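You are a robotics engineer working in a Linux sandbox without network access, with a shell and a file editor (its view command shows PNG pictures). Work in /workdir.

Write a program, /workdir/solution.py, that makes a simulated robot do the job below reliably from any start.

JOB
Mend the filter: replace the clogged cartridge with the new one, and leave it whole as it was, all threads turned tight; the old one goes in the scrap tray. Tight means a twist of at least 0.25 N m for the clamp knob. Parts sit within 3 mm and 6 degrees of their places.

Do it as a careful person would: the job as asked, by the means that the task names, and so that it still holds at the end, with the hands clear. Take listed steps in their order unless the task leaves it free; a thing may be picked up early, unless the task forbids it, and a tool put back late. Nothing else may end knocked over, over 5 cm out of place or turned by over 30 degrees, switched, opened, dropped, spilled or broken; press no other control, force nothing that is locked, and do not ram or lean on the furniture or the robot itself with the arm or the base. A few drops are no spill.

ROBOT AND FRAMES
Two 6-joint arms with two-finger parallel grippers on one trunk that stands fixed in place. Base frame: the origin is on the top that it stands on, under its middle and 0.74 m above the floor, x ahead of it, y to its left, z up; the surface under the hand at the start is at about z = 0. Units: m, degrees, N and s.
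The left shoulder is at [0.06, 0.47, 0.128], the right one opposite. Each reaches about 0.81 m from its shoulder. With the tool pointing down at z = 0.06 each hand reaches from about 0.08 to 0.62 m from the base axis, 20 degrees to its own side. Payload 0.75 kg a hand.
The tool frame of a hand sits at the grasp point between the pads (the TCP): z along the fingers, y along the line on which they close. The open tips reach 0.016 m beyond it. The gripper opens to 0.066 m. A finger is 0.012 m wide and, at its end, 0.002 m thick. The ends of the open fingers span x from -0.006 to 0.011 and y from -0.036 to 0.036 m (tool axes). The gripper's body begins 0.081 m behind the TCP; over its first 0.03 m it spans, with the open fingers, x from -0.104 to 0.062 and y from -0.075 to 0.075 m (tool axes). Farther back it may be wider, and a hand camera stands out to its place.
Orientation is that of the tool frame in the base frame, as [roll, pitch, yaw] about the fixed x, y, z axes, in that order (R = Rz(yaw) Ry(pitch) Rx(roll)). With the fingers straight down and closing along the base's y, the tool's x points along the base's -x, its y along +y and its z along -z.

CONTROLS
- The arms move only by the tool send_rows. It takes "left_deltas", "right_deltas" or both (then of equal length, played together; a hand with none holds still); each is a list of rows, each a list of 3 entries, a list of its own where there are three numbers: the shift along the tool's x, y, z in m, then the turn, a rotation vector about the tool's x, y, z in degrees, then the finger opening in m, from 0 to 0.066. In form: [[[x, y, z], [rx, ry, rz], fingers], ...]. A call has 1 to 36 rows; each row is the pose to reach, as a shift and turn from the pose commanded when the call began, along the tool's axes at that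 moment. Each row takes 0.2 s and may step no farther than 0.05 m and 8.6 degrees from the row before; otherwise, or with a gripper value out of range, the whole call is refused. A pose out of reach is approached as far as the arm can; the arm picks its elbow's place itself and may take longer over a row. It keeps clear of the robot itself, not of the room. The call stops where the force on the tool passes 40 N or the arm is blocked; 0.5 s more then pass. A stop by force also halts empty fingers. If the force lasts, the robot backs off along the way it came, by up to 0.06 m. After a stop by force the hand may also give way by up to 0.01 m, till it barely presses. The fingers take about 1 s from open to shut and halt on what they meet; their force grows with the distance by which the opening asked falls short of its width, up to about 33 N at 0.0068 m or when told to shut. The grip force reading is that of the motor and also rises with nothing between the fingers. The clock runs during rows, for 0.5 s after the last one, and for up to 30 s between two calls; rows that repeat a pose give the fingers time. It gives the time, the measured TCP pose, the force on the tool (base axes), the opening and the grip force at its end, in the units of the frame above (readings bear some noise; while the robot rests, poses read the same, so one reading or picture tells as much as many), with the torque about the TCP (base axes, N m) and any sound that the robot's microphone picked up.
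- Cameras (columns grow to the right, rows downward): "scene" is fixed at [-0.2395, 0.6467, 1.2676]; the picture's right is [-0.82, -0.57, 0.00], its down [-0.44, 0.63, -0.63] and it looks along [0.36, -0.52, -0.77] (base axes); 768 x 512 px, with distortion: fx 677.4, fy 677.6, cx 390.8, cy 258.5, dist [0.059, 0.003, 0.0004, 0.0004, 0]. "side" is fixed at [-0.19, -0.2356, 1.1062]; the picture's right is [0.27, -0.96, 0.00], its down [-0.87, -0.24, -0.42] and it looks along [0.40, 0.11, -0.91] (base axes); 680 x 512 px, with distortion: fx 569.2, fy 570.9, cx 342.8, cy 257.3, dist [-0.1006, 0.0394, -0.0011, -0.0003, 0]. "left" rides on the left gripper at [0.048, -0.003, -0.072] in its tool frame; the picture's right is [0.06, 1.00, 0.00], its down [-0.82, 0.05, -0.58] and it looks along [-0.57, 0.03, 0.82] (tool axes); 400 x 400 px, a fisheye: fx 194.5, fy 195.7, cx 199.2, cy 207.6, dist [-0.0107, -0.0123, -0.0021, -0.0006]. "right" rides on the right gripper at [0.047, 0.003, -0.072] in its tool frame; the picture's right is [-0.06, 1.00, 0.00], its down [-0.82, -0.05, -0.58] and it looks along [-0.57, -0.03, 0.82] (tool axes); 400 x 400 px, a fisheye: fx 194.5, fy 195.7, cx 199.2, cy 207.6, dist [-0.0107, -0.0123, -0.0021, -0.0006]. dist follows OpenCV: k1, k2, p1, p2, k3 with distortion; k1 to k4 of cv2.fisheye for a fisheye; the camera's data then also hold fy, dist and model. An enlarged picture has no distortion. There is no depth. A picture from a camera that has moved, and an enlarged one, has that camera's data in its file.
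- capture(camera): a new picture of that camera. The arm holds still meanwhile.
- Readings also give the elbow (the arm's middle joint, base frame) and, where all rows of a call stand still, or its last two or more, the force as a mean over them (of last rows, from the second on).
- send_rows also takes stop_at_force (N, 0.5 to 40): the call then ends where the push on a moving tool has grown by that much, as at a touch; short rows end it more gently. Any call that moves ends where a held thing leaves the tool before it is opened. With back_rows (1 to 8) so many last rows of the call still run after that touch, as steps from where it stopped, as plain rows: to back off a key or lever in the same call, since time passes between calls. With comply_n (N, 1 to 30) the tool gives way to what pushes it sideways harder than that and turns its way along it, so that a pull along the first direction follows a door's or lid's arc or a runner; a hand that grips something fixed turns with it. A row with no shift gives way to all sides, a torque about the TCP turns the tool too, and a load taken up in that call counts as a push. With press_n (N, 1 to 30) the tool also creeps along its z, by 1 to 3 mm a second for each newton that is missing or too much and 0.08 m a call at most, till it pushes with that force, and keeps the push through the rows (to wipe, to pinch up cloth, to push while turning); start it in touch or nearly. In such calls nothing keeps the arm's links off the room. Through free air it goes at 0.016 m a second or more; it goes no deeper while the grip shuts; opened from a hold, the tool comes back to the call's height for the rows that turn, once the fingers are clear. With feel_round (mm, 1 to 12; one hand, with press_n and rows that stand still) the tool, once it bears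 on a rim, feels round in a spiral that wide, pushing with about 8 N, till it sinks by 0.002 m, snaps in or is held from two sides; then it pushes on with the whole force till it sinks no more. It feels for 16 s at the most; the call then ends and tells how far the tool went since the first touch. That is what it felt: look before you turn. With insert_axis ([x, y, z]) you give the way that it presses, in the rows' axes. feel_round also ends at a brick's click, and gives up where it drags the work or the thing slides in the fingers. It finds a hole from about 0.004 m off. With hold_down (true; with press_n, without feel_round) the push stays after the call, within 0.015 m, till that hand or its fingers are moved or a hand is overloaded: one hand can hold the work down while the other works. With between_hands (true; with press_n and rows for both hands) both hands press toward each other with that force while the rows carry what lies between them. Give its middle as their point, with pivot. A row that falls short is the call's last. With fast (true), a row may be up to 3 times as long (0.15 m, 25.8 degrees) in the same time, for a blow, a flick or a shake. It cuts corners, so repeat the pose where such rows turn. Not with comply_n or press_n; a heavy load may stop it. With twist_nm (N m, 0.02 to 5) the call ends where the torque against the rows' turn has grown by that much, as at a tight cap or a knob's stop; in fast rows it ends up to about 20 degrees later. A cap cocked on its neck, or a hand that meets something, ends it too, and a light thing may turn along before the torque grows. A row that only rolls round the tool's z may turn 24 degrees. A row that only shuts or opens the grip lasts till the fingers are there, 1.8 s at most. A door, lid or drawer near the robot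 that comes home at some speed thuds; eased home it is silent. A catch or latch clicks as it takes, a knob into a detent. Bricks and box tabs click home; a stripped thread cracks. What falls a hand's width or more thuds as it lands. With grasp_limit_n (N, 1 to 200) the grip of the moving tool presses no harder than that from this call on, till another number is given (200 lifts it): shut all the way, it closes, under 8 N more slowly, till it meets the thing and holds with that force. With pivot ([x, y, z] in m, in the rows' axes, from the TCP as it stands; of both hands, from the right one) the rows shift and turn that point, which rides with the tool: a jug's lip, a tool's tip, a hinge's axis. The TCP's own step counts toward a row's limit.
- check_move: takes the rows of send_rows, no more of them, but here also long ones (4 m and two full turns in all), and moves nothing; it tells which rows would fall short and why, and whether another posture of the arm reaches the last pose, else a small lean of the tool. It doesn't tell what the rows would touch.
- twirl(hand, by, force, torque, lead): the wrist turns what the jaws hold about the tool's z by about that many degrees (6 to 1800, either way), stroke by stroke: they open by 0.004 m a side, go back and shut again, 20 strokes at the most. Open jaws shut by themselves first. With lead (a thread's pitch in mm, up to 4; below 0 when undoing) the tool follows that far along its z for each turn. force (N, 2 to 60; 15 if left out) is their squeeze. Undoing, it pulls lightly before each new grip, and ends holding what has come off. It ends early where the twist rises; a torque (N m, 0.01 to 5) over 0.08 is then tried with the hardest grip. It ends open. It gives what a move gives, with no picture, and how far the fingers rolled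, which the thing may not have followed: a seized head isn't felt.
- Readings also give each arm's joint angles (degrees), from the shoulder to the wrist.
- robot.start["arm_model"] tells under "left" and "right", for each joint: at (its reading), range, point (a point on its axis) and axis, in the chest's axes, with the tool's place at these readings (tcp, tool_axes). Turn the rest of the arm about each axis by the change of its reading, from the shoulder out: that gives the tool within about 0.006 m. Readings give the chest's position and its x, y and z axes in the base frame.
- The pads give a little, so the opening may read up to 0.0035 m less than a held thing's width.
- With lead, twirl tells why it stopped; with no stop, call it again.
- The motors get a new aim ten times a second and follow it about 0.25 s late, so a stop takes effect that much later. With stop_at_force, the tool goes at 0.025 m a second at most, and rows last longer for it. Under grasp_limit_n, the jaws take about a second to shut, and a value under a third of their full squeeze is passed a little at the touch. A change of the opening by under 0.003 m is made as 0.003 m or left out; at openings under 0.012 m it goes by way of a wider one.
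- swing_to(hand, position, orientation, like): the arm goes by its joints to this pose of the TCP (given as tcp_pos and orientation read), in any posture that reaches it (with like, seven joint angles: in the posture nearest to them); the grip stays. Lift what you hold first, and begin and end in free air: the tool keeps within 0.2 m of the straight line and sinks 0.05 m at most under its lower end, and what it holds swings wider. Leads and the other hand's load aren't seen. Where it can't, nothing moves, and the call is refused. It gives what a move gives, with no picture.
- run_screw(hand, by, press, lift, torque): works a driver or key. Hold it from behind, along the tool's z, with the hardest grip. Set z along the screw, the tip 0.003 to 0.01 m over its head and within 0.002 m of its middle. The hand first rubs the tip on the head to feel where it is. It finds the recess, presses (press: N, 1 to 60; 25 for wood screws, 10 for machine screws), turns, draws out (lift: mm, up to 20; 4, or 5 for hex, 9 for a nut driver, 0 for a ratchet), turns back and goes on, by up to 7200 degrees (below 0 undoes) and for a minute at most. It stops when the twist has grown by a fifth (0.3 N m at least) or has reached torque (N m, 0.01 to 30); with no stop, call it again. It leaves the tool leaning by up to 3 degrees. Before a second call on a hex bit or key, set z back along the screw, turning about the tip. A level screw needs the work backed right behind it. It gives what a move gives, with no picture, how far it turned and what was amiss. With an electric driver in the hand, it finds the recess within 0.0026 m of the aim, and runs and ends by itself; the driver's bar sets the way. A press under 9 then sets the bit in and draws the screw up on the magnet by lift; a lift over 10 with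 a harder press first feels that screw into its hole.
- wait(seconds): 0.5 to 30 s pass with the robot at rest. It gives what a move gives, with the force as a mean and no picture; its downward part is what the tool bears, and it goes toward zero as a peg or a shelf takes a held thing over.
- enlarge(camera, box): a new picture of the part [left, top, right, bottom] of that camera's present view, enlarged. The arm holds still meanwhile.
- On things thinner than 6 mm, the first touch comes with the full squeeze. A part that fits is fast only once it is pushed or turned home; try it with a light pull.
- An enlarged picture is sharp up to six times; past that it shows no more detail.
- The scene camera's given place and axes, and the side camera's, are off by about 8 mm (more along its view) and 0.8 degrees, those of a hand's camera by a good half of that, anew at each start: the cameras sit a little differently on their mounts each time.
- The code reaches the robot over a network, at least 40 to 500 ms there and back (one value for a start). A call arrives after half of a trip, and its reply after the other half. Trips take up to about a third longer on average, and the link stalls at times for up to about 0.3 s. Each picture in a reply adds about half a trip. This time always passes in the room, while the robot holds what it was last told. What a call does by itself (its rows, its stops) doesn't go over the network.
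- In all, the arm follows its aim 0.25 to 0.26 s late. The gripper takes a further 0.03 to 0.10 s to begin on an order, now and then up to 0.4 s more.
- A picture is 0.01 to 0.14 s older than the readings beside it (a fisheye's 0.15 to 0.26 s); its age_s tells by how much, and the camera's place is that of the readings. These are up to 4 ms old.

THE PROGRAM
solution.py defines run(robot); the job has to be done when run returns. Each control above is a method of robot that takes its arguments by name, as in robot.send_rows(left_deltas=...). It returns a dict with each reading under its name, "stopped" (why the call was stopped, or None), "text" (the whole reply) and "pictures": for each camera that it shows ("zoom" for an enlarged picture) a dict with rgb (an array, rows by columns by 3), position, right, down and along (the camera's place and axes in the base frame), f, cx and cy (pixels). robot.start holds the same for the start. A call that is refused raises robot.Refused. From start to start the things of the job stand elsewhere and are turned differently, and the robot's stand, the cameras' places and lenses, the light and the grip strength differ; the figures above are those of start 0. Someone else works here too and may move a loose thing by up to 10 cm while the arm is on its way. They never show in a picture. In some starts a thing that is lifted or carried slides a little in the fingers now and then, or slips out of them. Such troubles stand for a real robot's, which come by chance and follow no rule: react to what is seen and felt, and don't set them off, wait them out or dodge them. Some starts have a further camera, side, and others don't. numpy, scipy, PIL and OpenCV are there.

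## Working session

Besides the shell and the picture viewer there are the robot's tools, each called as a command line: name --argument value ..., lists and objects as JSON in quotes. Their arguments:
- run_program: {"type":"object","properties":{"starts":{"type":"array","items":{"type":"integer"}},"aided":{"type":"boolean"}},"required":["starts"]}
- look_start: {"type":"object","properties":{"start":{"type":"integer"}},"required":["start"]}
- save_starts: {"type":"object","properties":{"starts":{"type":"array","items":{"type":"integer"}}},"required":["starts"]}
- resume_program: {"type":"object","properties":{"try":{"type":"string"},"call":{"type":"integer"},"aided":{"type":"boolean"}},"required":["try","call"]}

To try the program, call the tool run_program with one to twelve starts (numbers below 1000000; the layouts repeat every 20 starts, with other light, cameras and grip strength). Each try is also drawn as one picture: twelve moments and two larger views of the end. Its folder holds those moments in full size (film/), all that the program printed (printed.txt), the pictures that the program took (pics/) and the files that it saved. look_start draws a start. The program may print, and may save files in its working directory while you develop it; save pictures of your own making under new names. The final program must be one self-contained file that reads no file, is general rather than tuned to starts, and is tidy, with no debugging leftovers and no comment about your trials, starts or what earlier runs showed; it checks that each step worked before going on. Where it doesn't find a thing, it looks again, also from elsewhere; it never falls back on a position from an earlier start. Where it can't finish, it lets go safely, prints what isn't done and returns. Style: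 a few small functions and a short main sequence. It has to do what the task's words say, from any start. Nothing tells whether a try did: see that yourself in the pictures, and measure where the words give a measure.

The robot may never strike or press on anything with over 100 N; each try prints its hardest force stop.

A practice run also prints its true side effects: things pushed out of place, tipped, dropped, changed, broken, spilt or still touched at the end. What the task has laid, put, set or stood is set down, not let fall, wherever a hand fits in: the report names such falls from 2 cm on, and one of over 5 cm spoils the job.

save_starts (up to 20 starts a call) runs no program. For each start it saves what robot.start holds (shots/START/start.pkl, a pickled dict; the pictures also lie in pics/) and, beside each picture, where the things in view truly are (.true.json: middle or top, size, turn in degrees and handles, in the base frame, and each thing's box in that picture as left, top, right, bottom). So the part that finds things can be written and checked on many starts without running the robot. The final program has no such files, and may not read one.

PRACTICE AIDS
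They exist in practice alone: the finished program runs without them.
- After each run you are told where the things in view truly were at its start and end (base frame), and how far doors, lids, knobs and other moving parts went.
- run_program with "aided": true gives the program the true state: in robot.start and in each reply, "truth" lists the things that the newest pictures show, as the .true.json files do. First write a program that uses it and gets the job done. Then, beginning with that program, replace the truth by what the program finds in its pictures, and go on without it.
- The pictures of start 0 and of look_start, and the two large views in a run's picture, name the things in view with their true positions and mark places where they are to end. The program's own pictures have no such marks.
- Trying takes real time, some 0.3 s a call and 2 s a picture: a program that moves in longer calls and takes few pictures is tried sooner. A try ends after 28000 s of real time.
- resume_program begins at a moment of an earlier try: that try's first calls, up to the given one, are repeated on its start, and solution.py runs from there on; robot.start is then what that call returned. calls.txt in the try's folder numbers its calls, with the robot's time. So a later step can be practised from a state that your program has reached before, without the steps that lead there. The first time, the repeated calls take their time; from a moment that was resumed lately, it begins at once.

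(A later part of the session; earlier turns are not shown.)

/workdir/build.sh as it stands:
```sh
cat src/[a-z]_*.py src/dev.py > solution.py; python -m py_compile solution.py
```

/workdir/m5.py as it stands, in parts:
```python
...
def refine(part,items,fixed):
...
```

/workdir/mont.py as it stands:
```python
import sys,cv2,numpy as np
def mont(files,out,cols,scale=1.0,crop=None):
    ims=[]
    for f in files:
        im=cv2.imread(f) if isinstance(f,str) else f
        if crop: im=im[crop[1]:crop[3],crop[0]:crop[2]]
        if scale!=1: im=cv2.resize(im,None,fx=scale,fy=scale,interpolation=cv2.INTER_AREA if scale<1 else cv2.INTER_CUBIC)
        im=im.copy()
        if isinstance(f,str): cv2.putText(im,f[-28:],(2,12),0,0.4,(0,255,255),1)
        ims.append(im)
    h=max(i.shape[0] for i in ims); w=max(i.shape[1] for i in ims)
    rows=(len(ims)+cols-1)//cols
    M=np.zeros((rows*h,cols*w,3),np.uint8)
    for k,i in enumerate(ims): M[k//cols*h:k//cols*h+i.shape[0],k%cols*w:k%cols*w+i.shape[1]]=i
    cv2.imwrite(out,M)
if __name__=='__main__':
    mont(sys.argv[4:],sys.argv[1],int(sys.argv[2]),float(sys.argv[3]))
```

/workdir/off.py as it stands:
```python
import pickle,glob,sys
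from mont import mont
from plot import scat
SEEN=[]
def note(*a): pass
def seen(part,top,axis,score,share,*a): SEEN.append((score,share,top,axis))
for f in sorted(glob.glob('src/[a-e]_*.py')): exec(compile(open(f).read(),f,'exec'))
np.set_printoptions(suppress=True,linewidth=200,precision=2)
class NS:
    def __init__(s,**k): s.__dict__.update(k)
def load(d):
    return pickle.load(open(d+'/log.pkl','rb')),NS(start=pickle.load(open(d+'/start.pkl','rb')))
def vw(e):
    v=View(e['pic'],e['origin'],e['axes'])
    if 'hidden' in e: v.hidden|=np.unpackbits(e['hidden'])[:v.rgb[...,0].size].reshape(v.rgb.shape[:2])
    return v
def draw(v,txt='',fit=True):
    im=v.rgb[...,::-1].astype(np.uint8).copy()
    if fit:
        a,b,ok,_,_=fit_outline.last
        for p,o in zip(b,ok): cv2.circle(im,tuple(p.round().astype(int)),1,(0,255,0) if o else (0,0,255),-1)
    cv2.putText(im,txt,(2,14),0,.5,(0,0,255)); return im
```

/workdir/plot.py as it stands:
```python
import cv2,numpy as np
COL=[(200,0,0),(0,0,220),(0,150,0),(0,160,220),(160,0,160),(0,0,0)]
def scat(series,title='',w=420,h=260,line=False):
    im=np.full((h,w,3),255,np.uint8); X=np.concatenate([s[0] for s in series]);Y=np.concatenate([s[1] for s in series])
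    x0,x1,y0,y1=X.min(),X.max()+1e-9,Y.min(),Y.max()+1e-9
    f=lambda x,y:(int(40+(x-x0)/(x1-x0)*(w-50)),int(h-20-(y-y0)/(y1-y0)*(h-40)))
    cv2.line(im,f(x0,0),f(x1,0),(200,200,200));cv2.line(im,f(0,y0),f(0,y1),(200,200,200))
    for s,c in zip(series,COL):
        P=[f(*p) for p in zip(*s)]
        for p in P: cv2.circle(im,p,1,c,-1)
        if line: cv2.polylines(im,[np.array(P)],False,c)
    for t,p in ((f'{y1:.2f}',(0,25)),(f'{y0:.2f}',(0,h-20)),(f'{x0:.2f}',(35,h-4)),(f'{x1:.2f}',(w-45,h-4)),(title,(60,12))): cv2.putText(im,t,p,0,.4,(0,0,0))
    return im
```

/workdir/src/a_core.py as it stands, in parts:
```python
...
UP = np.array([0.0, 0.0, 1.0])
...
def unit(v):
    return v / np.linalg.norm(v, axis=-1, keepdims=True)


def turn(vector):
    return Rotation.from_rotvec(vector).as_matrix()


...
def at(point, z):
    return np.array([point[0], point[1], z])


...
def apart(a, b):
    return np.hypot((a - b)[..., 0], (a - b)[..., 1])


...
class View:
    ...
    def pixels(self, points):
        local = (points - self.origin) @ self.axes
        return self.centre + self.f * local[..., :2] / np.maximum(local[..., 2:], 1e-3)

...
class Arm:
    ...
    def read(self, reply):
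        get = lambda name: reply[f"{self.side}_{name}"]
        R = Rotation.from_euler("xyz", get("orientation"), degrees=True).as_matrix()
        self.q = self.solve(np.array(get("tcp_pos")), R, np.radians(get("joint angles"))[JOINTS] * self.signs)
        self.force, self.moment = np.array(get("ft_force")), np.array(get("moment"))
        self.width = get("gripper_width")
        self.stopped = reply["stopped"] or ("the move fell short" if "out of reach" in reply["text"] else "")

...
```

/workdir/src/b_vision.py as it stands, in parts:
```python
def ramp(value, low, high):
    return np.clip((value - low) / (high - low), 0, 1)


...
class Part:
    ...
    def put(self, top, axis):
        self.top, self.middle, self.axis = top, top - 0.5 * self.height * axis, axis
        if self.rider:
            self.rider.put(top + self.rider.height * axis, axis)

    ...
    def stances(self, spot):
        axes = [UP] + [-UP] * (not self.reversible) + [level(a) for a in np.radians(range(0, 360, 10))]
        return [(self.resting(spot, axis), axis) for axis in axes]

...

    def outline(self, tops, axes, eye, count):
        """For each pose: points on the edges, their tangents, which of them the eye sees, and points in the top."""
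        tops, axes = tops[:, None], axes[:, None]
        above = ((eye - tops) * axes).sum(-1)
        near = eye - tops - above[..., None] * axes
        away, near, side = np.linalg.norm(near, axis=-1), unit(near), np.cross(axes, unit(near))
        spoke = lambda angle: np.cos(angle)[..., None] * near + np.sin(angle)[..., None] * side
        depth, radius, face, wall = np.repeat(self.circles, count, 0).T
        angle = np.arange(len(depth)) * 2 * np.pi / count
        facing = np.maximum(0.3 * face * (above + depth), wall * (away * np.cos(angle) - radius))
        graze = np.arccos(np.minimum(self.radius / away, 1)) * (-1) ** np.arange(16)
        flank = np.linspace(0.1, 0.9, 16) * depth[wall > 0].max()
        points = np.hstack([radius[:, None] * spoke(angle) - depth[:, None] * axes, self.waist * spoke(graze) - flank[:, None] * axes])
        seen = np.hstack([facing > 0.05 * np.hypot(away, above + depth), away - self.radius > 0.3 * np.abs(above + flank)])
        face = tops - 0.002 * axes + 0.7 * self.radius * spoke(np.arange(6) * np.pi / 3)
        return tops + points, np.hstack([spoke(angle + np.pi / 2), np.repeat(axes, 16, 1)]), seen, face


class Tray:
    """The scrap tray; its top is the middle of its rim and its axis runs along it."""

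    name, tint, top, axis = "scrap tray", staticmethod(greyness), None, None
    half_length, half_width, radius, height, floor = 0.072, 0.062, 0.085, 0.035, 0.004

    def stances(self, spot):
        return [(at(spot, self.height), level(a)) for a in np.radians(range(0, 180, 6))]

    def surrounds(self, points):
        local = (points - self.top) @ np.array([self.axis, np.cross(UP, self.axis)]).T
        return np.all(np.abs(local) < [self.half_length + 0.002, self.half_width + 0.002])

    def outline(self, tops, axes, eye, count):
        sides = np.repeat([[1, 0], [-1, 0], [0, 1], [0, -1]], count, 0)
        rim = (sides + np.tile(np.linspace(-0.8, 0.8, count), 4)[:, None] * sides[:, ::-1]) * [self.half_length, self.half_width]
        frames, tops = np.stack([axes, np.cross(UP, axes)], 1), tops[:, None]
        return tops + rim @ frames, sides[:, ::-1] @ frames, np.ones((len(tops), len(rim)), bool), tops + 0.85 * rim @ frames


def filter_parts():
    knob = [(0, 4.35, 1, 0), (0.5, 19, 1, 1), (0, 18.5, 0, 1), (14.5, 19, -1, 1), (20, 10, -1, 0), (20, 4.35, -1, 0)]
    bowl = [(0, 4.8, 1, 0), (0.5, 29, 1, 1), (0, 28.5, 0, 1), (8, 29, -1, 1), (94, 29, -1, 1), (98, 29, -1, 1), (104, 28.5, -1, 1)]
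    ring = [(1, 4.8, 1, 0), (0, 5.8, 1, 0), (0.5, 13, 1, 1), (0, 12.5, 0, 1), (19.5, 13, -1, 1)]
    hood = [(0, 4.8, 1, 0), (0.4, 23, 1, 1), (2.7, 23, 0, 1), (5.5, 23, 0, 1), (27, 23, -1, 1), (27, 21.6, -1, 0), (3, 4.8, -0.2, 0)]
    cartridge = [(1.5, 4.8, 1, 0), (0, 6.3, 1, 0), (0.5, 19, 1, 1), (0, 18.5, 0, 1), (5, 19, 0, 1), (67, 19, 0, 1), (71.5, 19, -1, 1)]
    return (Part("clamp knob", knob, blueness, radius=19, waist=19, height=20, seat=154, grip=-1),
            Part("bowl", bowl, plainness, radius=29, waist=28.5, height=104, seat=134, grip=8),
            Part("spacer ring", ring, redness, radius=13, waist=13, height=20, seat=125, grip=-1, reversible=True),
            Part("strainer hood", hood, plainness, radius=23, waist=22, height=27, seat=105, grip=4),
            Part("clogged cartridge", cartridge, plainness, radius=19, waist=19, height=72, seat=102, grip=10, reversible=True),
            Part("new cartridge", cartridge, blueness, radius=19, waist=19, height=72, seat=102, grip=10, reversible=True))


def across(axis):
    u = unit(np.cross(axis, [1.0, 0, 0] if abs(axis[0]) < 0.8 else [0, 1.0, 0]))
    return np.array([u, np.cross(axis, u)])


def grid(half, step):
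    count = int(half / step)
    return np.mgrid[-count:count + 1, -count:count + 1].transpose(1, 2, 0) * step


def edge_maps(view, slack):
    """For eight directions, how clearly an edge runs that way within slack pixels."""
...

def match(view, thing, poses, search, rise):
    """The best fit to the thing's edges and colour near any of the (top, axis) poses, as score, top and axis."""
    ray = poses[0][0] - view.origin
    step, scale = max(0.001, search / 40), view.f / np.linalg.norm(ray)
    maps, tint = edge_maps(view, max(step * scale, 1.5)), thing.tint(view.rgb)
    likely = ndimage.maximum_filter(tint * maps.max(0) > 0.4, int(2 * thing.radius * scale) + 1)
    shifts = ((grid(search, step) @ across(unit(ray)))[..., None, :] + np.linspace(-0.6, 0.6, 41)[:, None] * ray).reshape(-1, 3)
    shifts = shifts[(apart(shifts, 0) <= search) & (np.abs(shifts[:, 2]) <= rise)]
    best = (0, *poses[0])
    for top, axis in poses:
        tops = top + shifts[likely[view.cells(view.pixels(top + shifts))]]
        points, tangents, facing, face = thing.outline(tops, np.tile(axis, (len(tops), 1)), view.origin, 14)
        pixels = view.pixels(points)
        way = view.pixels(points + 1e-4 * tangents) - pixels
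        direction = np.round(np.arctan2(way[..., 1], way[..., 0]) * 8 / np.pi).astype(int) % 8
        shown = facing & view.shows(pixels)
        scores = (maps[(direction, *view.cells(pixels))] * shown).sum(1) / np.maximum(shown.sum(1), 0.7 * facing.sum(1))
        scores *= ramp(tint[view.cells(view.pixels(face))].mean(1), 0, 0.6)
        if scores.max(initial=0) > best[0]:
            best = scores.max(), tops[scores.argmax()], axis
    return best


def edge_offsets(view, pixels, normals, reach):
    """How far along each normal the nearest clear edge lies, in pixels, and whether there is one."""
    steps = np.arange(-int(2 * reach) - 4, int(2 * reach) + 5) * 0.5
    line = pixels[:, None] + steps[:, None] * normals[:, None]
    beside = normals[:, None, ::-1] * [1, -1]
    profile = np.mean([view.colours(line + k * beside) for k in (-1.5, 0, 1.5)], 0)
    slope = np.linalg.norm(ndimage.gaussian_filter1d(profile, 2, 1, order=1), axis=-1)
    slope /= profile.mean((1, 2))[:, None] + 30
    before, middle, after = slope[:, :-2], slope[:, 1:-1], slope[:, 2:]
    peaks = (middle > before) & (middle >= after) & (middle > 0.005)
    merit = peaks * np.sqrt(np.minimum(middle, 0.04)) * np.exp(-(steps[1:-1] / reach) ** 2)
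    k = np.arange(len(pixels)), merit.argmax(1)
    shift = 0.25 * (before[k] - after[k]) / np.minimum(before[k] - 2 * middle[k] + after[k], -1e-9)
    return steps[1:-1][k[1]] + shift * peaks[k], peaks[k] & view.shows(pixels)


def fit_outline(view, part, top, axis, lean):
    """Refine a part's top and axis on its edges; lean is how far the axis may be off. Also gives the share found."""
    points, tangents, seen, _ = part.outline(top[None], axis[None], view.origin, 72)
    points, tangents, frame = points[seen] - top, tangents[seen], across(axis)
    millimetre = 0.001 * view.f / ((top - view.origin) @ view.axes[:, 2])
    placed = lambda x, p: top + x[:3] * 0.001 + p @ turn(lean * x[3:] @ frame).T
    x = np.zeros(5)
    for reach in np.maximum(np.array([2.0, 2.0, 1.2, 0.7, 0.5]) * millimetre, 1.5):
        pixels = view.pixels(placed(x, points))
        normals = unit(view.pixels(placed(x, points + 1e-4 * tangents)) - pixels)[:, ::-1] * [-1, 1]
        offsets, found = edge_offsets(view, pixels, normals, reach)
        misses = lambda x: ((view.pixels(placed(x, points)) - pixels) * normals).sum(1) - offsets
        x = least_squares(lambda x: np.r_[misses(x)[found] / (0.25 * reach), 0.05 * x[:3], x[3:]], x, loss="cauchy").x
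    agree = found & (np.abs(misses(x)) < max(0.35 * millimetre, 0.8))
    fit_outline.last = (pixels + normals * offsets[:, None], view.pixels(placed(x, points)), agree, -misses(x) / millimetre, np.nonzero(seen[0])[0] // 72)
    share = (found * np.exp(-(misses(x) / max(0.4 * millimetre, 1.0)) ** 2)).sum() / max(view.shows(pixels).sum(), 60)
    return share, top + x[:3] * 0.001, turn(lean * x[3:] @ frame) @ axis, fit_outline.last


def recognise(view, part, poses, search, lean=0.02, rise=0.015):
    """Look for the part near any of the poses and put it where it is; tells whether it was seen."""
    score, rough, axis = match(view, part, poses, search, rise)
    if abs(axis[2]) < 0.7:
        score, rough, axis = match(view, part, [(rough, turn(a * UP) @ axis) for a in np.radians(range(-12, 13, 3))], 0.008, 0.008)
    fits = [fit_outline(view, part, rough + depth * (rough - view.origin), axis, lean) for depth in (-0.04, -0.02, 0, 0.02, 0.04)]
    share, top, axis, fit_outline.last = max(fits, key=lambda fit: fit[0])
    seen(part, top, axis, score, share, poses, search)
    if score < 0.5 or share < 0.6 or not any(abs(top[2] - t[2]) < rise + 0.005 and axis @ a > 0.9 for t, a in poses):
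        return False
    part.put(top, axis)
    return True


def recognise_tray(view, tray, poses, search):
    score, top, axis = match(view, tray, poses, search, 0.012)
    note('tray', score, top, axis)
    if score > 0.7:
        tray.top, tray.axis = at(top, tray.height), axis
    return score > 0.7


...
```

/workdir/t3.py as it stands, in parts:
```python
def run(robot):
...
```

View /workdir/v/a.png

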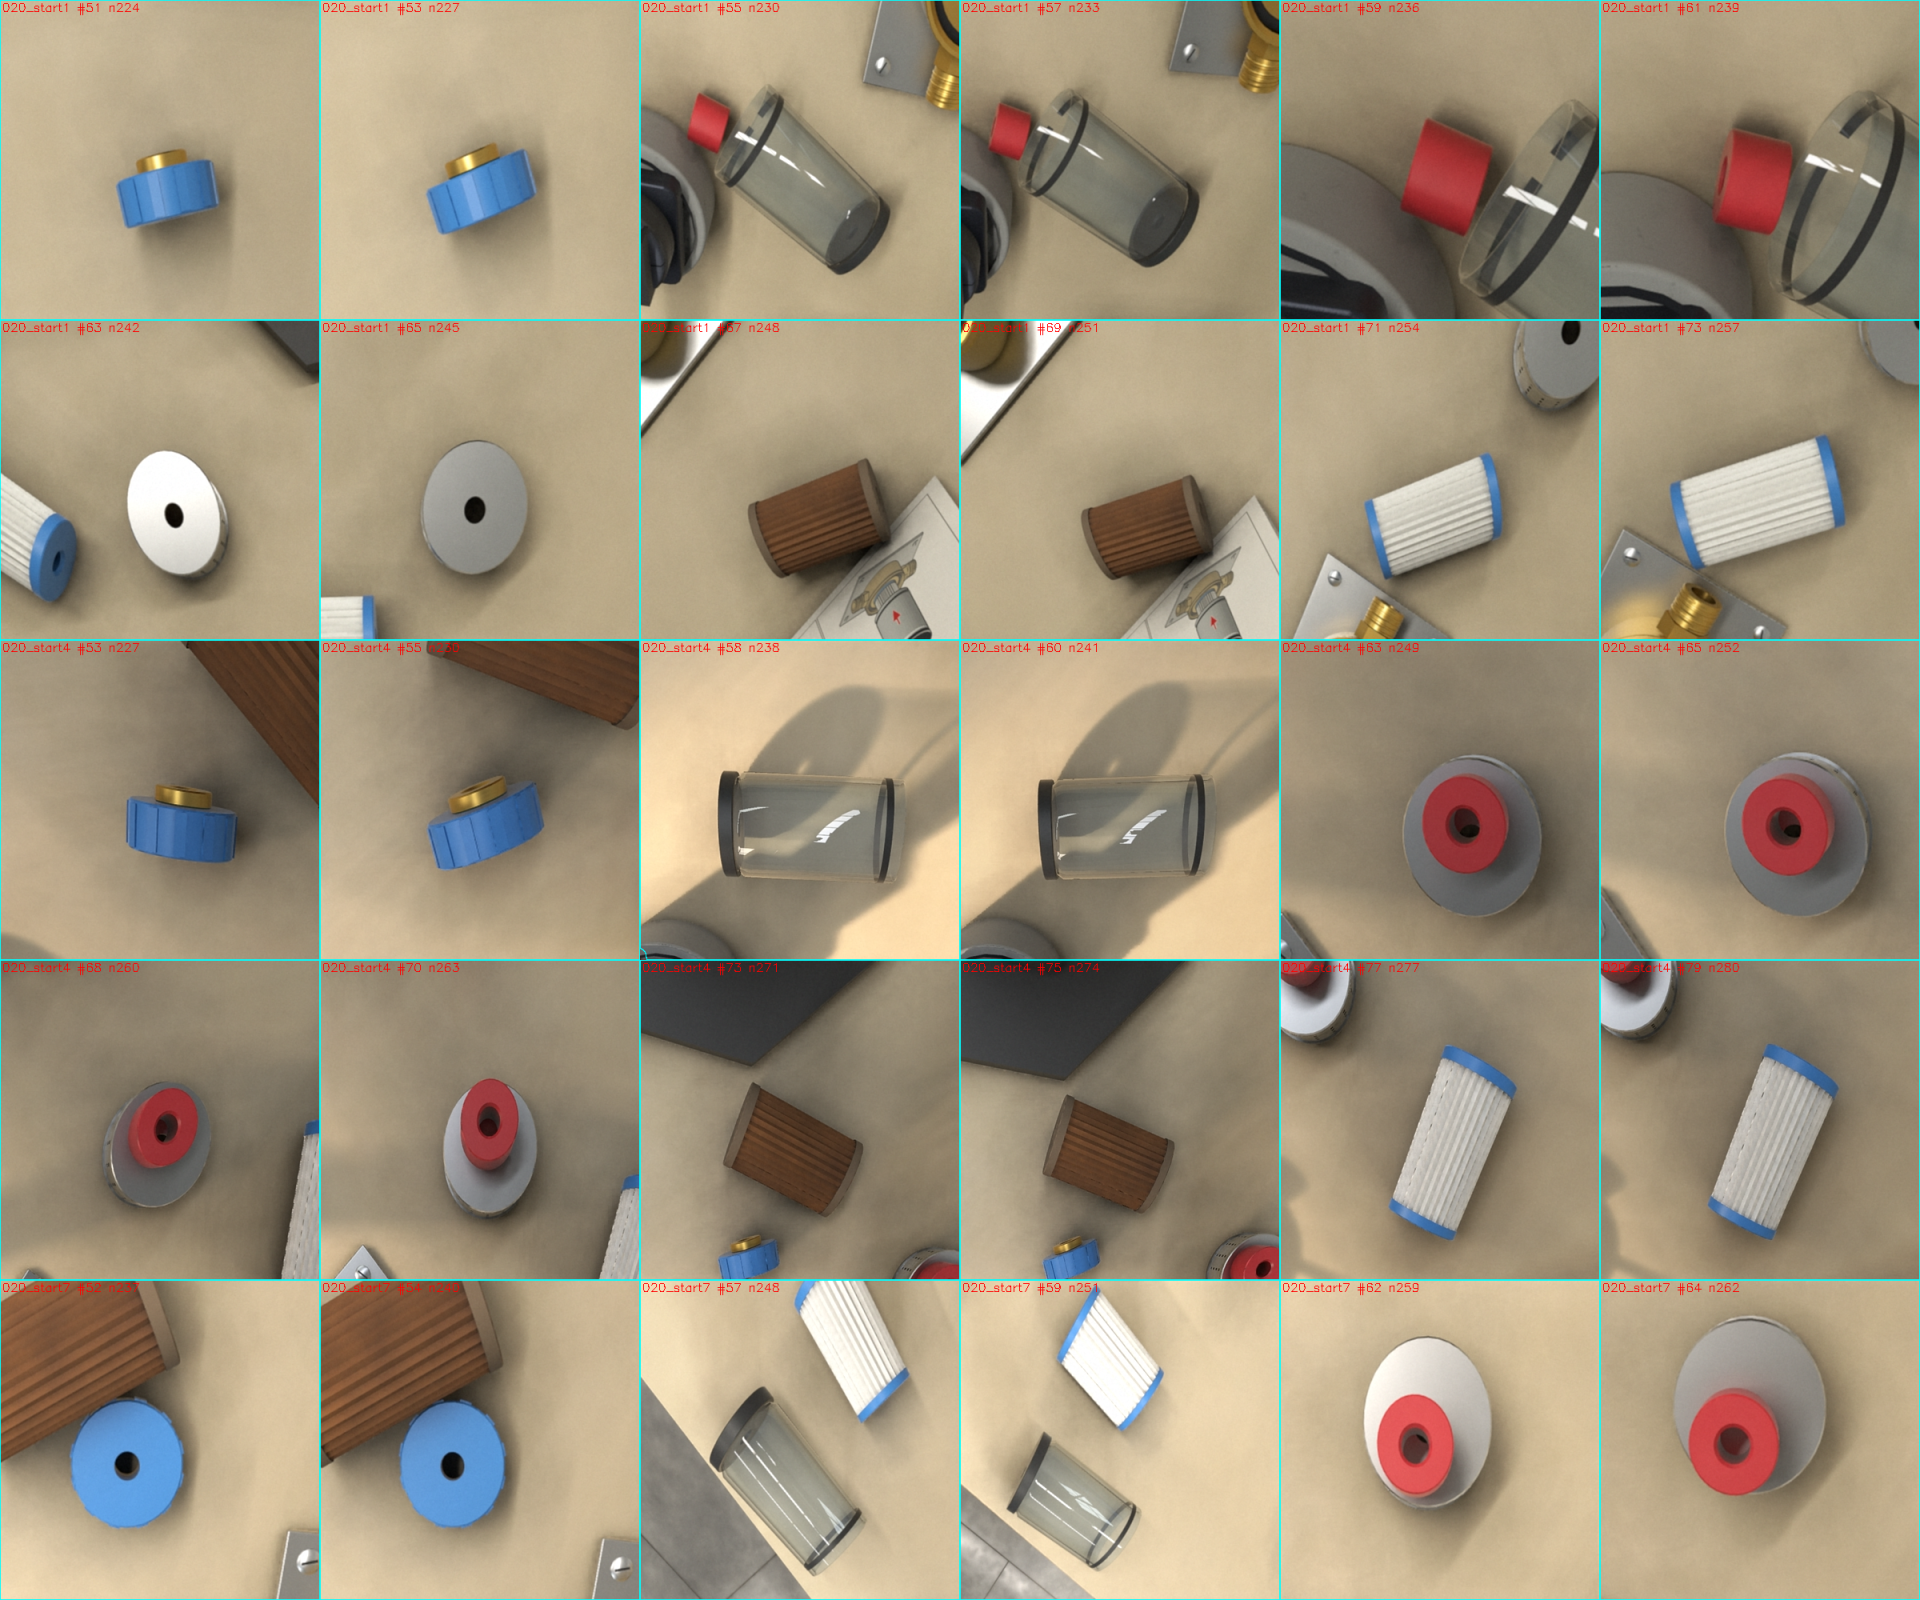

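```bash
cd /workdir && cat > e2.py <<'E'
# true/false scores of the matcher on wide or zoom views of run 020
exec(open('off.py').read())
import time
from multiprocessing import Pool
kind=sys.argv[1]
def job(a):
    d,i=a; e=pickle.load(open(d+'/log.pkl','rb'))[i]; out=[]
    for part in filter_parts():
        own=e['tag'].endswith(part.name)
        if not own and len(sys.argv)<3: continue
        t=e['truth'].get({'bowl':'filter bowl'}.get(part.name,part.name)); v=vw(e)
        tt=e['truth'][{'bowl':'filter bowl'}.get(e['tag'][5:],e['tag'][5:])]
        spot=at(e['pt'] if kind=='wide' else tt['centre'],0); poses=part.stances(spot)+[(at(spot,.047),UP)]*(part.name[0:3]=='spa')
        r=e['truth'].get('spacer ring')
        SEEN.clear(); t0=time.process_time()
        ok=recognise(v,part,poses,.135 if kind=='wide' else .025); sc,sh,top,ax=SEEN[-1]
        mid=top-.5*part.height*ax; dist=np.linalg.norm(mid-t['centre'])*1e3 if t else 999
        out.append((part.name[:9],d[-2:],i,own,ok,sc,sh,dist,ax[2],t and t['tilt'],time.process_time()-t0,draw(v,f'{d[-2:]} #{i} {part.name[:9]} {sc:.2f} {sh:.2f}')))
    return out
J=[(d,i) for d in sorted(glob.glob('runs/020_*')) for i,e in enumerate(pickle.load(open(d+'/log.pkl','rb'))) if e['tag'].startswith(kind)]
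R=sorted(sum(Pool(2).map(job,J),[]),key=lambda r:r[:3])
pickle.dump(R,open('v/e2.pkl','wb'))
for n in sorted({r[0] for r in R}):
    print(n,f'{np.mean([r[10] for r in R if r[0]==n]):.1f}s',' '.join(f"{r[5]:.2f}/{r[6]:.2f}{'' if r[7]<16 else '!'}{'' if abs(r[8]-np.cos(np.radians(r[9])))<.5 or (n[:3] in 'spa new clo' and abs(abs(r[8])-abs(np.cos(np.radians(r[9]))))<.5) else '?'}" for r in R if r[0]==n and r[3]))
    F=sorted([r for r in R if r[0]==n and r[7]>25],key=lambda r:-r[5]-r[6])[:6]
    print('    false',' '.join(f"{r[5]:.2f}/{r[6]:.2f}" for r in F))
E
export OMP_NUM_THREADS=1; time python3 e2.py zoom all; time python3 e2.py wide
```

```text
Still running in the background as job /tmp/bash_jobs.1000/9d8c52bec6e6 (pid 4211).
```

```bash
cat /tmp/bash_jobs.1000/9d8c52bec6e6/stdout /tmp/bash_jobs.1000/9d8c52bec6e6/stderr; ps aux | grep e2.py | head
```

```text
agent     4240  0.0  0.0   4320  2676 ?        S    08:01   0:00 grep e2.py
```

```bash
cd /workdir && kill -- -$(cat /tmp/bash_jobs.1000/9d8c52bec6e6/pid); python3 - <<'E'
s=open('src/b_vision.py').read()
a=s.index('    def outline(self, tops, axes, eye, count):\n        """For each'); b=s.index('class Tray:')
s=s[:a]+'''    def outline(self, top, axis, eye, count):
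        """Points on the edges that the eye sees, their tangents, and points in the top face; all from the top."""
        above = (eye - top) @ axis
        near = eye - top - above * axis
        away, near = np.linalg.norm(near), unit(near)
        spoke = lambda angle: np.stack([np.cos(angle), np.sin(angle)], -1) @ [near, np.cross(axis, near)]
        depth, radius, face, wall = np.repeat(self.circles, count, 0).T
        angle = np.arange(len(depth)) * 2 * np.pi / count
        facing = np.maximum(0.3 * face * (above + depth), wall * (away * np.cos(angle) - radius))
        graze = np.arccos(min(self.radius / away, 1)) * (-1) ** np.arange(16)
        flank = np.linspace(0.1, 0.9, 16) * depth[wall > 0].max()
        points = np.vstack([radius[:, None] * spoke(angle), self.waist * spoke(graze)]) - np.r_[depth, flank][:, None] * axis
        tangents = np.vstack([spoke(angle + np.pi / 2), [axis] * 16])
        seen = np.r_[facing > 0.05 * np.hypot(away, above + depth), away - self.radius > 0.3 * np.abs(above + flank)]
        return points[seen], tangents[seen], 0.7 * self.radius * spoke(np.arange(6) * np.pi / 3) - 0.002 * axis


'''+s[b:]
a=s.index('    def outline(self, tops, axes, eye, count):\n        sides'); b=s.index('def filter_parts')
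s=s[:a]+'''    def outline(self, top, axis, eye, count):
        sides, frame = np.repeat([[1, 0], [-1, 0], [0, 1], [0, -1]], count, 0), np.array([axis, np.cross(UP, axis)])
        rim = (sides + np.tile(np.linspace(-0.8, 0.8, count), 4)[:, None] * sides[:, ::-1]) * [self.half_length, self.half_width]
        return rim @ frame, sides[:, ::-1] @ frame, 0.85 * rim @ frame


'''+s[b:]
a=s.index('    best = (0, *poses[0])'); b=s.index('def edge_offsets')
s=s[:a]+'''    patches = np.unique(np.round(shifts / (0.15 * np.linalg.norm(ray))), axis=0, return_inverse=True)[1].ravel()
    best = (0, *poses[0])
    for top, axis in poses:
        hopeful = likely[view.cells(view.pixels(top + shifts))]
        for patch in np.unique(patches[hopeful]):
            tops = top + shifts[hopeful & (patches == patch), None]
            points, tangents, face = thing.outline(tops.mean((0, 1)), axis, view.origin, 14)
            way = view.pixels(tops.mean(0) + points + 1e-4 * tangents) - view.pixels(tops.mean(0) + points)
            direction = np.round(np.arctan2(way[:, 1], way[:, 0]) * 8 / np.pi).astype(int) % 8
            cells = view.cells(view.pixels(tops + points))
            shown = view.hidden[cells] == 0
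            scores = (maps[(direction, *cells)] * shown).sum(1) / np.maximum(shown.sum(1), 0.7 * len(points))
            scores *= ramp(tint[view.cells(view.pixels(tops + face))].mean(1), 0, 0.6)
            if scores.max() > best[0]:
                best = scores.max(), tops[scores.argmax(), 0], axis
    return best


'''+s[b:]
s=s.replace('''    points, tangents, seen, _ = part.outline(top[None], axis[None], view.origin, 72)
    points, tangents, frame = points[seen] - top, tangents[seen], across(axis)
''','''    (points, tangents, _), frame = part.outline(top, axis, view.origin, 72), across(axis)
''').replace(", np.nonzero(seen[0])[0] // 72)",", 0)")
open('src/b_vision.py','w').write(s)
E
cat > e3.py <<'E'
exec(open('off.py').read())
import cProfile,pstats
L=pickle.load(open('runs/020_start1/log.pkl','rb')); P=filter_parts()
def f():
    e=L[55]; recognise(vw(e),P[1],P[1].stances(at(e['truth']['filter bowl']['centre'],0)),.025); print(SEEN[-1])
    e=L[54]; recognise(vw(e),P[1],P[1].stances(at(e['pt'],0)),.135); print(SEEN[-1])
cProfile.run('f()','v/prof'); pstats.Stats('v/prof').sort_stats('cumtime').print_stats(14)
E
OMP_NUM_THREADS=1 python3 e3.py | cut -c1-150 | grep -v '^$'
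```

```text
(np.float64(0.7163825401893029), np.float64(0.7416266464261523), array([0.16, 0.  , 0.02]), array([ 0.86, -0.52,  0.  ]))
(np.float64(0.7224109912740773), np.float64(0.5582132954985153), array([0.08, 0.04, 0.01]), array([-0.87,  0.5 , -0.04]))
Sun Jan  3 08:02:23 2027    v/prof
         1342139 function calls (1341588 primitive calls) in 10.000 seconds
   Ordered by: cumulative time
   List reduced from 352 to 14 due to restriction <14>
   ncalls  tottime  percall  cumtime  percall filename:lineno(function)
        1    0.000    0.000   10.000   10.000 {built-in method builtins.exec}
        1    0.000    0.000   10.000   10.000 <string>:1(<module>)
        1    0.000    0.000   10.000   10.000 /workdir/e3.py:4(f)
        2    0.002    0.001    9.995    4.998 src/b_vision.py:180(recognise)
        4    3.172    0.793    9.236    2.309 src/b_vision.py:120(match)
    10338    3.057    0.000    3.057    0.000 src/a_core.py:64(pixels)
     1799    0.279    0.000    1.334    0.001 src/b_vision.py:50(outline)
     3732    0.152    0.000    1.084    0.000 src/a_core.py:80(cells)
     5565    0.008    0.000    0.784    0.000 {method 'clip' of 'numpy.ndarray' objects}
       10    0.003    0.000    0.757    0.076 src/b_vision.py:162(fit_outline)
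     7196    0.102    0.000    0.735    0.000 src/b_vision.py:55(<lambda>)
```

```bash
cd /workdir && python3 - <<'E'
s=open('src/b_vision.py').read()
a=s.index('def match('); b=s.index('def edge_offsets')
s=s[:a]+'''def agreement(view, maps, tint, thing, tops, axis):
    """How well the thing's edges and colour agree with the picture, for each of some tops that lie close together."""
    top = tops.mean(0)
    points, tangents, face = thing.outline(top, axis, view.origin, 14)
    way = view.pixels(top + points + 1e-4 * tangents) - view.pixels(top + points)
    direction = np.round(np.arctan2(way[:, 1], way[:, 0]) * 8 / np.pi) % 8
    x, y, z = np.float32(view.axes.T @ (tops - view.origin).T)[..., None] + np.float32(view.axes.T @ points.T)[:, None]
    columns, rows = (c / z * float(view.f) + float(centre) for c, centre in zip((x, y), view.centre))
    shown = cv2.remap(view.hidden, columns, rows, cv2.INTER_NEAREST, borderValue=1) == 0
    edges = cv2.remap(maps.reshape(-1, tint.shape[1]), columns, rows + np.float32(direction * len(tint)), cv2.INTER_NEAREST)
    colour = ramp(tint[view.cells(view.pixels(tops[:, None] + face))].mean(1), 0, 0.6)
    return colour * (edges * shown).sum(1) / np.maximum(shown.sum(1), 0.7 * len(points))


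def match(view, thing, poses, search, rise):
    """The best place for the thing near each of the (top, axis) poses, as (score, top, axis), the best first."""
    ray = poses[0][0] - view.origin
    step, scale = max(0.001, search / 40), view.f / np.linalg.norm(ray)
    maps, tint = edge_maps(view, max(step * scale, 1.5)), thing.tint(view.rgb)
    likely = ndimage.maximum_filter(tint * maps.max(0) > 0.4 + view.hidden, int(2 * thing.radius * scale) + 1)
    shifts = ((grid(search, step) @ across(unit(ray)))[..., None, :] + np.linspace(-0.6, 0.6, 41)[:, None] * ray).reshape(-1, 3)
    shifts = shifts[(apart(shifts, 0) <= search) & (np.abs(shifts[:, 2]) <= rise)]
    patches, matches = np.round(shifts / (0.15 * np.linalg.norm(ray))) @ [1, 100, 10000], []
    for top, axis in poses:
        hopeful, scores = likely[view.cells(view.pixels(top + shifts))], np.zeros(len(shifts))
        for patch in np.unique(patches[hopeful]):
            chosen = hopeful & (patches == patch)
            scores[chosen] = agreement(view, maps, tint, thing, top + shifts[chosen], axis)
        matches.append((scores.max(), top + shifts[scores.argmax()], axis))
    return sorted(matches, key=lambda entry: -entry[0])


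'''+s[b:]
a=s.index('def recognise('); b=s.index('def recognise_tray')
s=s[:a]+'''def refine(view, part, score, top, axis, lean):
    if abs(axis[2]) < 0.7:
        score, top, axis = match(view, part, [(top, turn(a * UP) @ axis) for a in np.radians(range(-12, 13, 3))], 0.008, 0.008)[0]
    fits = [fit_outline(view, part, top + depth * (top - view.origin), axis, lean) for depth in (-0.04, -0.02, 0, 0.02, 0.04)]
    return score, *max(fits, key=lambda fit: fit[0])


def recognise(view, part, poses, search, lean=0.02, rise=0.015):
    """Look for the part near any of the poses and put it where it is; tells whether it was seen."""
    fits = []
    for score, top, axis in match(view, part, poses, search, rise):
        if len(fits) < 4 and all(axis @ fit[3] < 0.7 for fit in fits):
            fits.append(refine(view, part, score, top, axis, lean))
    recognise.fits = fits
    score, share, top, axis, fit_outline.last = max(fits, key=lambda fit: fit[0] + fit[1])
    seen(part, top, axis, score, share, poses, search)
    if score < 0.5 or share < 0.6 or not any(abs(top[2] - t[2]) < rise + 0.005 and axis @ a > 0.9 for t, a in poses):
        return False
    part.put(top, axis)
    return True


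'''+s[b:]
s=s.replace("match(view, tray, poses, search, 0.012)","match(view, tray, poses, search, 0.012)[0]")
open('src/b_vision.py','w').write(s)
E
OMP_NUM_THREADS=1 python3 e3.py | cut -c1-150 | grep -v '^$'
```

```text
(np.float64(0.7163825401893029), np.float64(0.7416266464261523), array([0.16, 0.  , 0.02]), array([ 0.86, -0.52,  0.  ]))
(np.float64(0.7312354454627403), np.float64(0.7408439651668952), array([0.16, 0.  , 0.02]), array([ 0.86, -0.51,  0.01]))
Sun Jan  3 08:02:46 2027    v/prof
         2906962 function calls (2903983 primitive calls) in 6.402 seconds
   Ordered by: cumulative time
   List reduced from 348 to 14 due to restriction <14>
   ncalls  tottime  percall  cumtime  percall filename:lineno(function)
        1    0.000    0.000    6.402    6.402 {built-in method builtins.exec}
        1    0.000    0.000    6.402    6.402 <string>:1(<module>)
        1    0.000    0.000    6.402    6.402 /workdir/e3.py:4(f)
        2    0.002    0.001    6.397    3.199 src/b_vision.py:193(recognise)
        8    0.008    0.001    3.462    0.433 src/b_vision.py:186(refine)
       10    0.196    0.020    3.293    0.329 src/b_vision.py:134(match)
       40    0.010    0.000    3.093    0.077 src/b_vision.py:168(fit_outline)
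     1843    0.500    0.000    2.673    0.001 src/b_vision.py:120(agreement)
```

```bash
cd /workdir && sed -i 's/x\[3:\]\], x, loss="cauchy").x/x[3:]], x, loss="cauchy", ftol=1e-3).x/' src/b_vision.py && sh build.sh && (export OMP_NUM_THREADS=1; nohup sh -c 'python3 e2.py zoom all > v/zoom.txt; cp v/e2.pkl v/zoom.pkl; python3 e2.py wide > v/wide.txt; cp v/e2.pkl v/wide.pkl' >/dev/null 2>v/err.txt &) ; echo ok
```

```text
ok
```

run_program --starts '[0,3,8,13,17,19]' --aided true

```text
start 0: the program ran to its end; ended at 797 s after 544 calls; force stops 0; side effects: none; picture: runs/021_start0/film.png
truly, at the start (base frame, m): new cartridge middle [0.152, 0.015, 0.036], turned -60.0 degrees; strainer hood middle [0.185, 0.15, 0.092], turned -90.0 degrees; spacer ring middle [0.185, 0.15, 0.115], turned -90.0 degrees; filter bowl middle [0.185, 0.15, 0.082], turned -90.0 degrees; clamp knob middle [0.185, 0.15, 0.144], turned -90.0 degrees; clogged cartridge middle [0.185, 0.15, 0.066], turned -90.0 degrees; scrap tray top [0.131, -0.143, 0.004], turned -175.0 degrees; leaflet middle [0.492, 0.201, 0.133], turned -97.0 degrees
truly, at the end (base frame, m): new cartridge middle [0.185, 0.15, 0.066], turned -51.0 degrees; strainer hood middle [0.185, 0.151, 0.092], turned -164.0 degrees; spacer ring middle [0.185, 0.151, 0.115], turned -164.0 degrees; filter bowl middle [0.185, 0.15, 0.082], turned -82.0 degrees; clamp knob middle [0.185, 0.15, 0.144], turned 151.0 degrees; clogged cartridge middle [0.129, -0.142, 0.04], turned -18.0 degrees; scrap tray top [0.131, -0.143, 0.004], turned -175.0 degrees; leaflet middle [0.492, 0.201, 0.133], turned -97.0 degrees

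start 3: the program ran to its end; ended at 834 s after 501 calls; force stops 0; side effects: none; picture: runs/021_start3/film.png
truly, at the start (base frame, m): new cartridge middle [0.319, 0.017, 0.036], turned 128.0 degrees; strainer hood middle [0.285, 0.15, 0.092], turned -90.0 degrees; spacer ring middle [0.285, 0.15, 0.115], turned -90.0 degrees; filter bowl middle [0.285, 0.15, 0.082], turned -90.0 degrees; clamp knob middle [0.285, 0.15, 0.144], turned -90.0 degrees; clogged cartridge middle [0.285, 0.15, 0.066], turned -90.0 degrees; scrap tray top [0.218, -0.12, 0.004], turned 159.0 degrees; leaflet middle [0.478, 0.132, 0.133], turned -94.0 degrees
truly, at the end (base frame, m): new cartridge middle [0.285, 0.149, 0.066], turned 138.0 degrees; strainer hood middle [0.286, 0.149, 0.092], turned -104.0 degrees; filter bowl middle [0.284, 0.15, 0.082], turned -89.0 degrees; clamp knob middle [0.285, 0.15, 0.144], turned -98.0 degrees; clogged cartridge middle [0.223, -0.121, 0.04], turned -73.0 degrees; scrap tray top [0.218, -0.12, 0.004], turned 159.0 degrees; leaflet middle [0.478, 0.132, 0.133], turned -94.0 degrees

start 8: the program ran to its end; ended at 557 s after 326 calls; force stops 0; side effects: none; picture: runs/021_start8/film.png
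truly, at the start (base frame, m): new cartridge middle [0.13, -0.026, 0.036], turned 33.0 degrees; strainer hood middle [0.335, 0.1, 0.092], turned -90.0 degrees; spacer ring middle [0.335, 0.1, 0.115], turned -90.0 degrees; filter bowl middle [0.335, 0.1, 0.082], turned -90.0 degrees; clamp knob middle [0.335, 0.1, 0.144], turned -90.0 degrees; clogged cartridge middle [0.335, 0.1, 0.066], turned -90.0 degrees; scrap tray top [0.345, -0.235, 0.004], turned -90.0 degrees; scrap tray middle [0.345, -0.235, 0.018], turned -90.0 degrees; leaflet middle [0.621, 0.047, 0.133], turned -96.0 degrees
truly, at the end (base frame, m): new cartridge middle [0.335, 0.099, 0.066], turned 60.0 degrees; strainer hood middle [0.335, 0.1, 0.092], turned -92.0 degrees; spacer ring middle [0.335, 0.1, 0.115], turned -92.0 degrees; filter bowl middle [0.335, 0.1, 0.082], turned -90.0 degrees; clamp knob middle [0.345, 0.238, 0.01], turned 173.0 degrees; clogged cartridge middle [0.417, 0.278, 0.036], turned -65.0 degrees; scrap tray top [0.345, -0.235, 0.004], turned -90.0 degrees; scrap tray middle [0.345, -0.235, 0.018], turned -90.0 degrees; leaflet middle [0.621, 0.047, 0.133], turned -96.0 degrees
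Not finished, the filter is not put together again: row 1 steps farther than a row can; nothing moved

start 13: the program ran to its end; ended at 944 s after 568 calls; force stops 0; side effects: none; picture: runs/021_start13/film.png
truly, at the start (base frame, m): new cartridge middle [0.153, 0.148, 0.036], turned -39.0 degrees; strainer hood middle [0.235, 0.1, 0.092], turned -90.0 degrees; spacer ring middle [0.235, 0.1, 0.115], turned -90.0 degrees; filter bowl middle [0.235, 0.1, 0.082], turned -90.0 degrees; clamp knob middle [0.235, 0.1, 0.144], turned -90.0 degrees; clogged cartridge middle [0.235, 0.1, 0.066], turned -90.0 degrees; scrap tray top [0.182, -0.116, 0.004], turned -5.0 degrees; leaflet middle [0.534, 0.186, 0.133], turned -93.0 degrees
truly, at the end (base frame, m): new cartridge middle [0.235, 0.099, 0.066], turned 91.0 degrees; strainer hood middle [0.235, 0.099, 0.092], turned -90.0 degrees; spacer ring middle [0.235, 0.099, 0.115], turned -90.0 degrees; filter bowl middle [0.235, 0.1, 0.082], turned -90.0 degrees; clamp knob middle [0.235, 0.1, 0.144], turned 158.0 degrees; clogged cartridge middle [0.182, -0.119, 0.04], turned -132.0 degrees; scrap tray top [0.182, -0.116, 0.004], turned -5.0 degrees; leaflet middle [0.534, 0.186, 0.133], turned -93.0 degrees
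556 put_in_tray clogged cartridge MISHAP the move fell short
Not finished, the clogged cartridge is not in the scrap tray: the move fell short

start 17: the program ran to its end; ended at 837 s after 521 calls; force stops 0; side effects: none; picture: runs/021_start17/film.png
truly, at the start (base frame, m): new cartridge middle [0.135, 0.002, 0.036], turned -123.0 degrees; strainer hood middle [0.185, 0.15, 0.092], turned -90.0 degrees; spacer ring middle [0.185, 0.15, 0.115], turned -90.0 degrees; filter bowl middle [0.185, 0.15, 0.082], turned -90.0 degrees; clamp knob middle [0.185, 0.15, 0.144], turned -90.0 degrees; clogged cartridge middle [0.185, 0.15, 0.066], turned -90.0 degrees; scrap tray top [0.195, -0.185, 0.004], turned -90.0 degrees; leaflet middle [0.403, 0.137, 0.133], turned -85.0 degrees; scrap tray middle [0.195, -0.185, 0.018], turned -90.0 degrees
truly, at the end (base frame, m): new cartridge middle [0.185, 0.15, 0.066], turned -110.0 degrees; strainer hood middle [0.186, 0.15, 0.092], turned -89.0 degrees; spacer ring middle [0.186, 0.15, 0.115], turned -89.0 degrees; filter bowl middle [0.186, 0.15, 0.082], turned -91.0 degrees; clamp knob middle [0.185, 0.15, 0.144], turned -167.0 degrees; clogged cartridge middle [0.198, -0.182, 0.04], turned -111.0 degrees; scrap tray top [0.195, -0.185, 0.004], turned -90.0 degrees; leaflet middle [0.403, 0.137, 0.133], turned -85.0 degrees; scrap tray middle [0.195, -0.185, 0.018], turned -90.0 degrees

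start 19: the program ran to its end; ended at 975 s after 577 calls; force stops 2, the hardest at 40 N; side effects: none; picture: runs/021_start19/film.png
truly, at the start (base frame, m): new cartridge middle [0.148, 0.027, 0.036], turned -74.0 degrees; strainer hood middle [0.115, -0.1, 0.092], turned 90.0 degrees; spacer ring middle [0.115, -0.1, 0.115], turned 90.0 degrees; filter bowl middle [0.115, -0.1, 0.082], turned 90.0 degrees; clamp knob middle [0.115, -0.1, 0.144], turned 90.0 degrees; clogged cartridge middle [0.115, -0.1, 0.066], turned 90.0 degrees; scrap tray top [0.105, 0.235, 0.004], turned 90.0 degrees; scrap tray middle [0.105, 0.235, 0.018], turned 90.0 degrees
truly, at the end (base frame, m): new cartridge middle [0.115, -0.1, 0.066], turned -75.0 degrees; strainer hood middle [0.116, -0.1, 0.092], turned 91.0 degrees; spacer ring middle [0.116, -0.1, 0.115], turned 91.0 degrees; filter bowl middle [0.116, -0.101, 0.082], turned 91.0 degrees; clamp knob middle [0.115, -0.1, 0.144], turned -38.0 degrees; clogged cartridge middle [0.105, 0.232, 0.04], turned 73.0 degrees; scrap tray top [0.105, 0.235, 0.004], turned 90.0 degrees; scrap tray middle [0.105, 0.235, 0.018], turned 90.0 degrees
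436 put_in_tray clogged cartridge MISHAP the clogged cartridge is not where it was
460 put_in_tray clogged cartridge MISHAP stopped in row 27 (right hand): the force on the tool passed its limit at 40 N (the readin
511 put_in_tray clogged cartridge MISHAP stopped in row 22 (left hand): the force on the tool passed its limit at 40 N (the reading
```

```bash
cd /workdir && cat tl.py; cat v/zoom.txt v/wide.txt v/err.txt; python3 tl.py 021_start8 320 326; grep -v creep runs/021_start8/trace.txt | tail -5 | cut -c1-220
```

```text
import re,sys
# compact trace: tl.py RUN FROM TO (call numbers)
lo,hi=int(sys.argv[2]),int(sys.argv[3]) if len(sys.argv)>3 else 9999
n=0; out=''
for l in open('runs/'+sys.argv[1]+'/trace.txt'):
    m=re.match(r'(\d+) ',l)
    if m: n=int(m.group(1))
    if not lo<=n<=hi: continue
    if 'creep' in l:
        if len(sys.argv)>4: continue
        v=[float(x) for x in re.findall(r'-?\d+\.?\d*(?:e-?\d+)?',l)]
        out+=f"{v[0]*1e3:.0f}({v[1]:.1f},{v[2]:.1f},{v[3]:.1f}|{v[6]:.0f}) "
    else: out+=('\n' if out[-1:]!='\n' else '')+re.sub(r'(\.\d\d\d\d)\d*',r'\1',re.sub(' +',' ',l)).replace('[ ','[')[:190].rstrip()+'\n'
print(out)
bowl 1.3s 0.70/0.72 0.74/0.70 0.78/0.76 0.72/0.69 0.71/0.72 0.73/0.73 0.72/0.74 0.72/0.69 0.74/0.74 0.75/0.74 0.78/0.70 0.80/0.76
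    false 0.43/0.82 0.41/0.77 0.41/0.73 0.44/0.69 0.41/0.70 0.38/0.71
clamp kno 0.8s 0.94/0.78 0.91/0.74 0.93/0.77 0.94/0.77 0.90/0.78 0.90/0.83 0.77/0.72 0.83/0.73 0.84/0.73 0.83/0.71 0.94/0.88 0.95/0.87
    false 0.65/0.68 0.62/0.69 0.65/0.64 0.62/0.64 0.65/0.62 0.63/0.62
clogged c 1.2s 0.73/0.74 0.77/0.73 0.80/0.84 0.75/0.76 0.76/0.78 0.77/0.82 0.78/0.82 0.82/0.81 0.78/0.72 0.83/0.76 0.77/0.74 0.80/0.71
    false 0.72/0.86 0.72/0.84 0.81/0.72 0.74/0.76 0.69/0.77 0.73/0.69
new cartr 0.9s 0.82/0.76 0.84/0.70 0.78/0.80 0.79/0.80 0.85/0.79 0.82/0.71 0.86/0.75 0.87/0.76 0.84/0.70 0.82/0.71 0.82/0.62 0.82/0.66
    false 0.42/0.56 0.42/0.56 0.44/0.51 0.58/0.36 0.48/0.44 0.42/0.49
spacer ri 0.8s 0.85/0.89 0.89/0.86 0.91/0.94 0.91/0.95 0.87/0.87 0.87/0.92 0.80/0.74 0.81/0.76 0.92/0.94 0.89/0.95 0.89/0.93 0.92/0.91
    false 0.36/0.75 0.27/0.71 0.12/0.66 0.12/0.66 0.08/0.67 0.00/0.71
strainer  1.1s 0.60/0.56! 0.59/0.46! 0.91/0.84 0.91/0.89 0.94/0.87 0.84/0.80 0.95/0.76 0.95/0.84 0.63/0.51? 0.65/0.51 0.61/0.59! 0.56/0.59!
    false 0.61/0.76 0.63/0.70 0.64/0.65 0.58/0.68 0.52/0.74 0.58/0.67
bowl 2.2s 0.66/0.56! 0.72/0.69! 0.78/0.82 0.74/0.76 0.73/0.75 0.75/0.72 0.73/0.74 0.74/0.71 0.75/0.80 0.76/0.77 0.76/0.76 0.81/0.85
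    false 0.72/0.69 0.66/0.56
clamp kno 0.7s 0.93/0.82 0.91/0.78 0.88/0.84 0.88/0.85 0.88/0.72 0.88/0.72 0.81/0.86 0.70/0.92 0.75/0.90! 0.83/0.87 0.87/0.75 0.90/0.75
    false 
clogged c 1.7s 0.73/0.75! 0.75/0.72 0.84/0.89 0.78/0.86 0.85/0.84 0.81/0.85 0.77/0.78 0.78/0.81 0.83/0.83 0.76/0.82 0.84/0.91! 0.80/0.83
    false 0.84/0.91 0.73/0.75
new cartr 0.8s 0.86/0.94 0.88/0.84 0.72/0.76 0.78/0.76 0.87/0.90 0.76/0.74 0.88/0.91 0.85/0.93 0.83/0.88 0.85/0.89 0.84/0.86 0.85/0.88
    false 
spacer ri 0.6s 0.92/0.66 0.91/0.58 0.89/0.71 0.89/0.78 0.84/0.72 0.81/0.62 0.74/0.88 0.82/0.73 0.90/0.67 0.85/0.67 0.92/0.72 0.91/0.64
    false 
strainer  1.4s 0.73/0.66! 0.76/0.64! 0.85/0.88 0.89/0.95 0.90/0.83 0.78/0.72 0.91/0.74 0.90/0.78 0.69/0.59!? 0.68/0.56 0.75/0.63!? 0.69/0.61!
    false 0.76/0.64 0.75/0.63

320 send_rows STOPPED stopped in row 4 (left hand): the force on the tool changed by as much as was asked; the commanded pose now lies on the row's line, as far along as the tool got
240(-0.5,0.9,7.8|4) 
325 END 21.54

305 #56 saw bowl [0.198  0.1175 0.1044] moved [-0.149   0.3963  0.2052] axis [0.0, -0.0, 1.0] tool [ 0.4 -0.8 29. ] 0.86 0.99 T[0.207, 0.12, 0.052] 0
314 close bowl 0.0562
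319 #57 saw bowl [0.3253 0.0966 0.2717] moved [-0.3932 -0.1607  0.0681] axis [0.01, -0.01, 1.0] tool [ -0.8   0.1 -10.1] 0.76 0.93 T[0.334, 0.101, 0.22] 1
320 send_rows STOPPED stopped in row 4 (left hand): the force on the tool changed by as much as was asked; the commanded pose now lies on the row's line, as far along as the tool got
325 END 21.54
```

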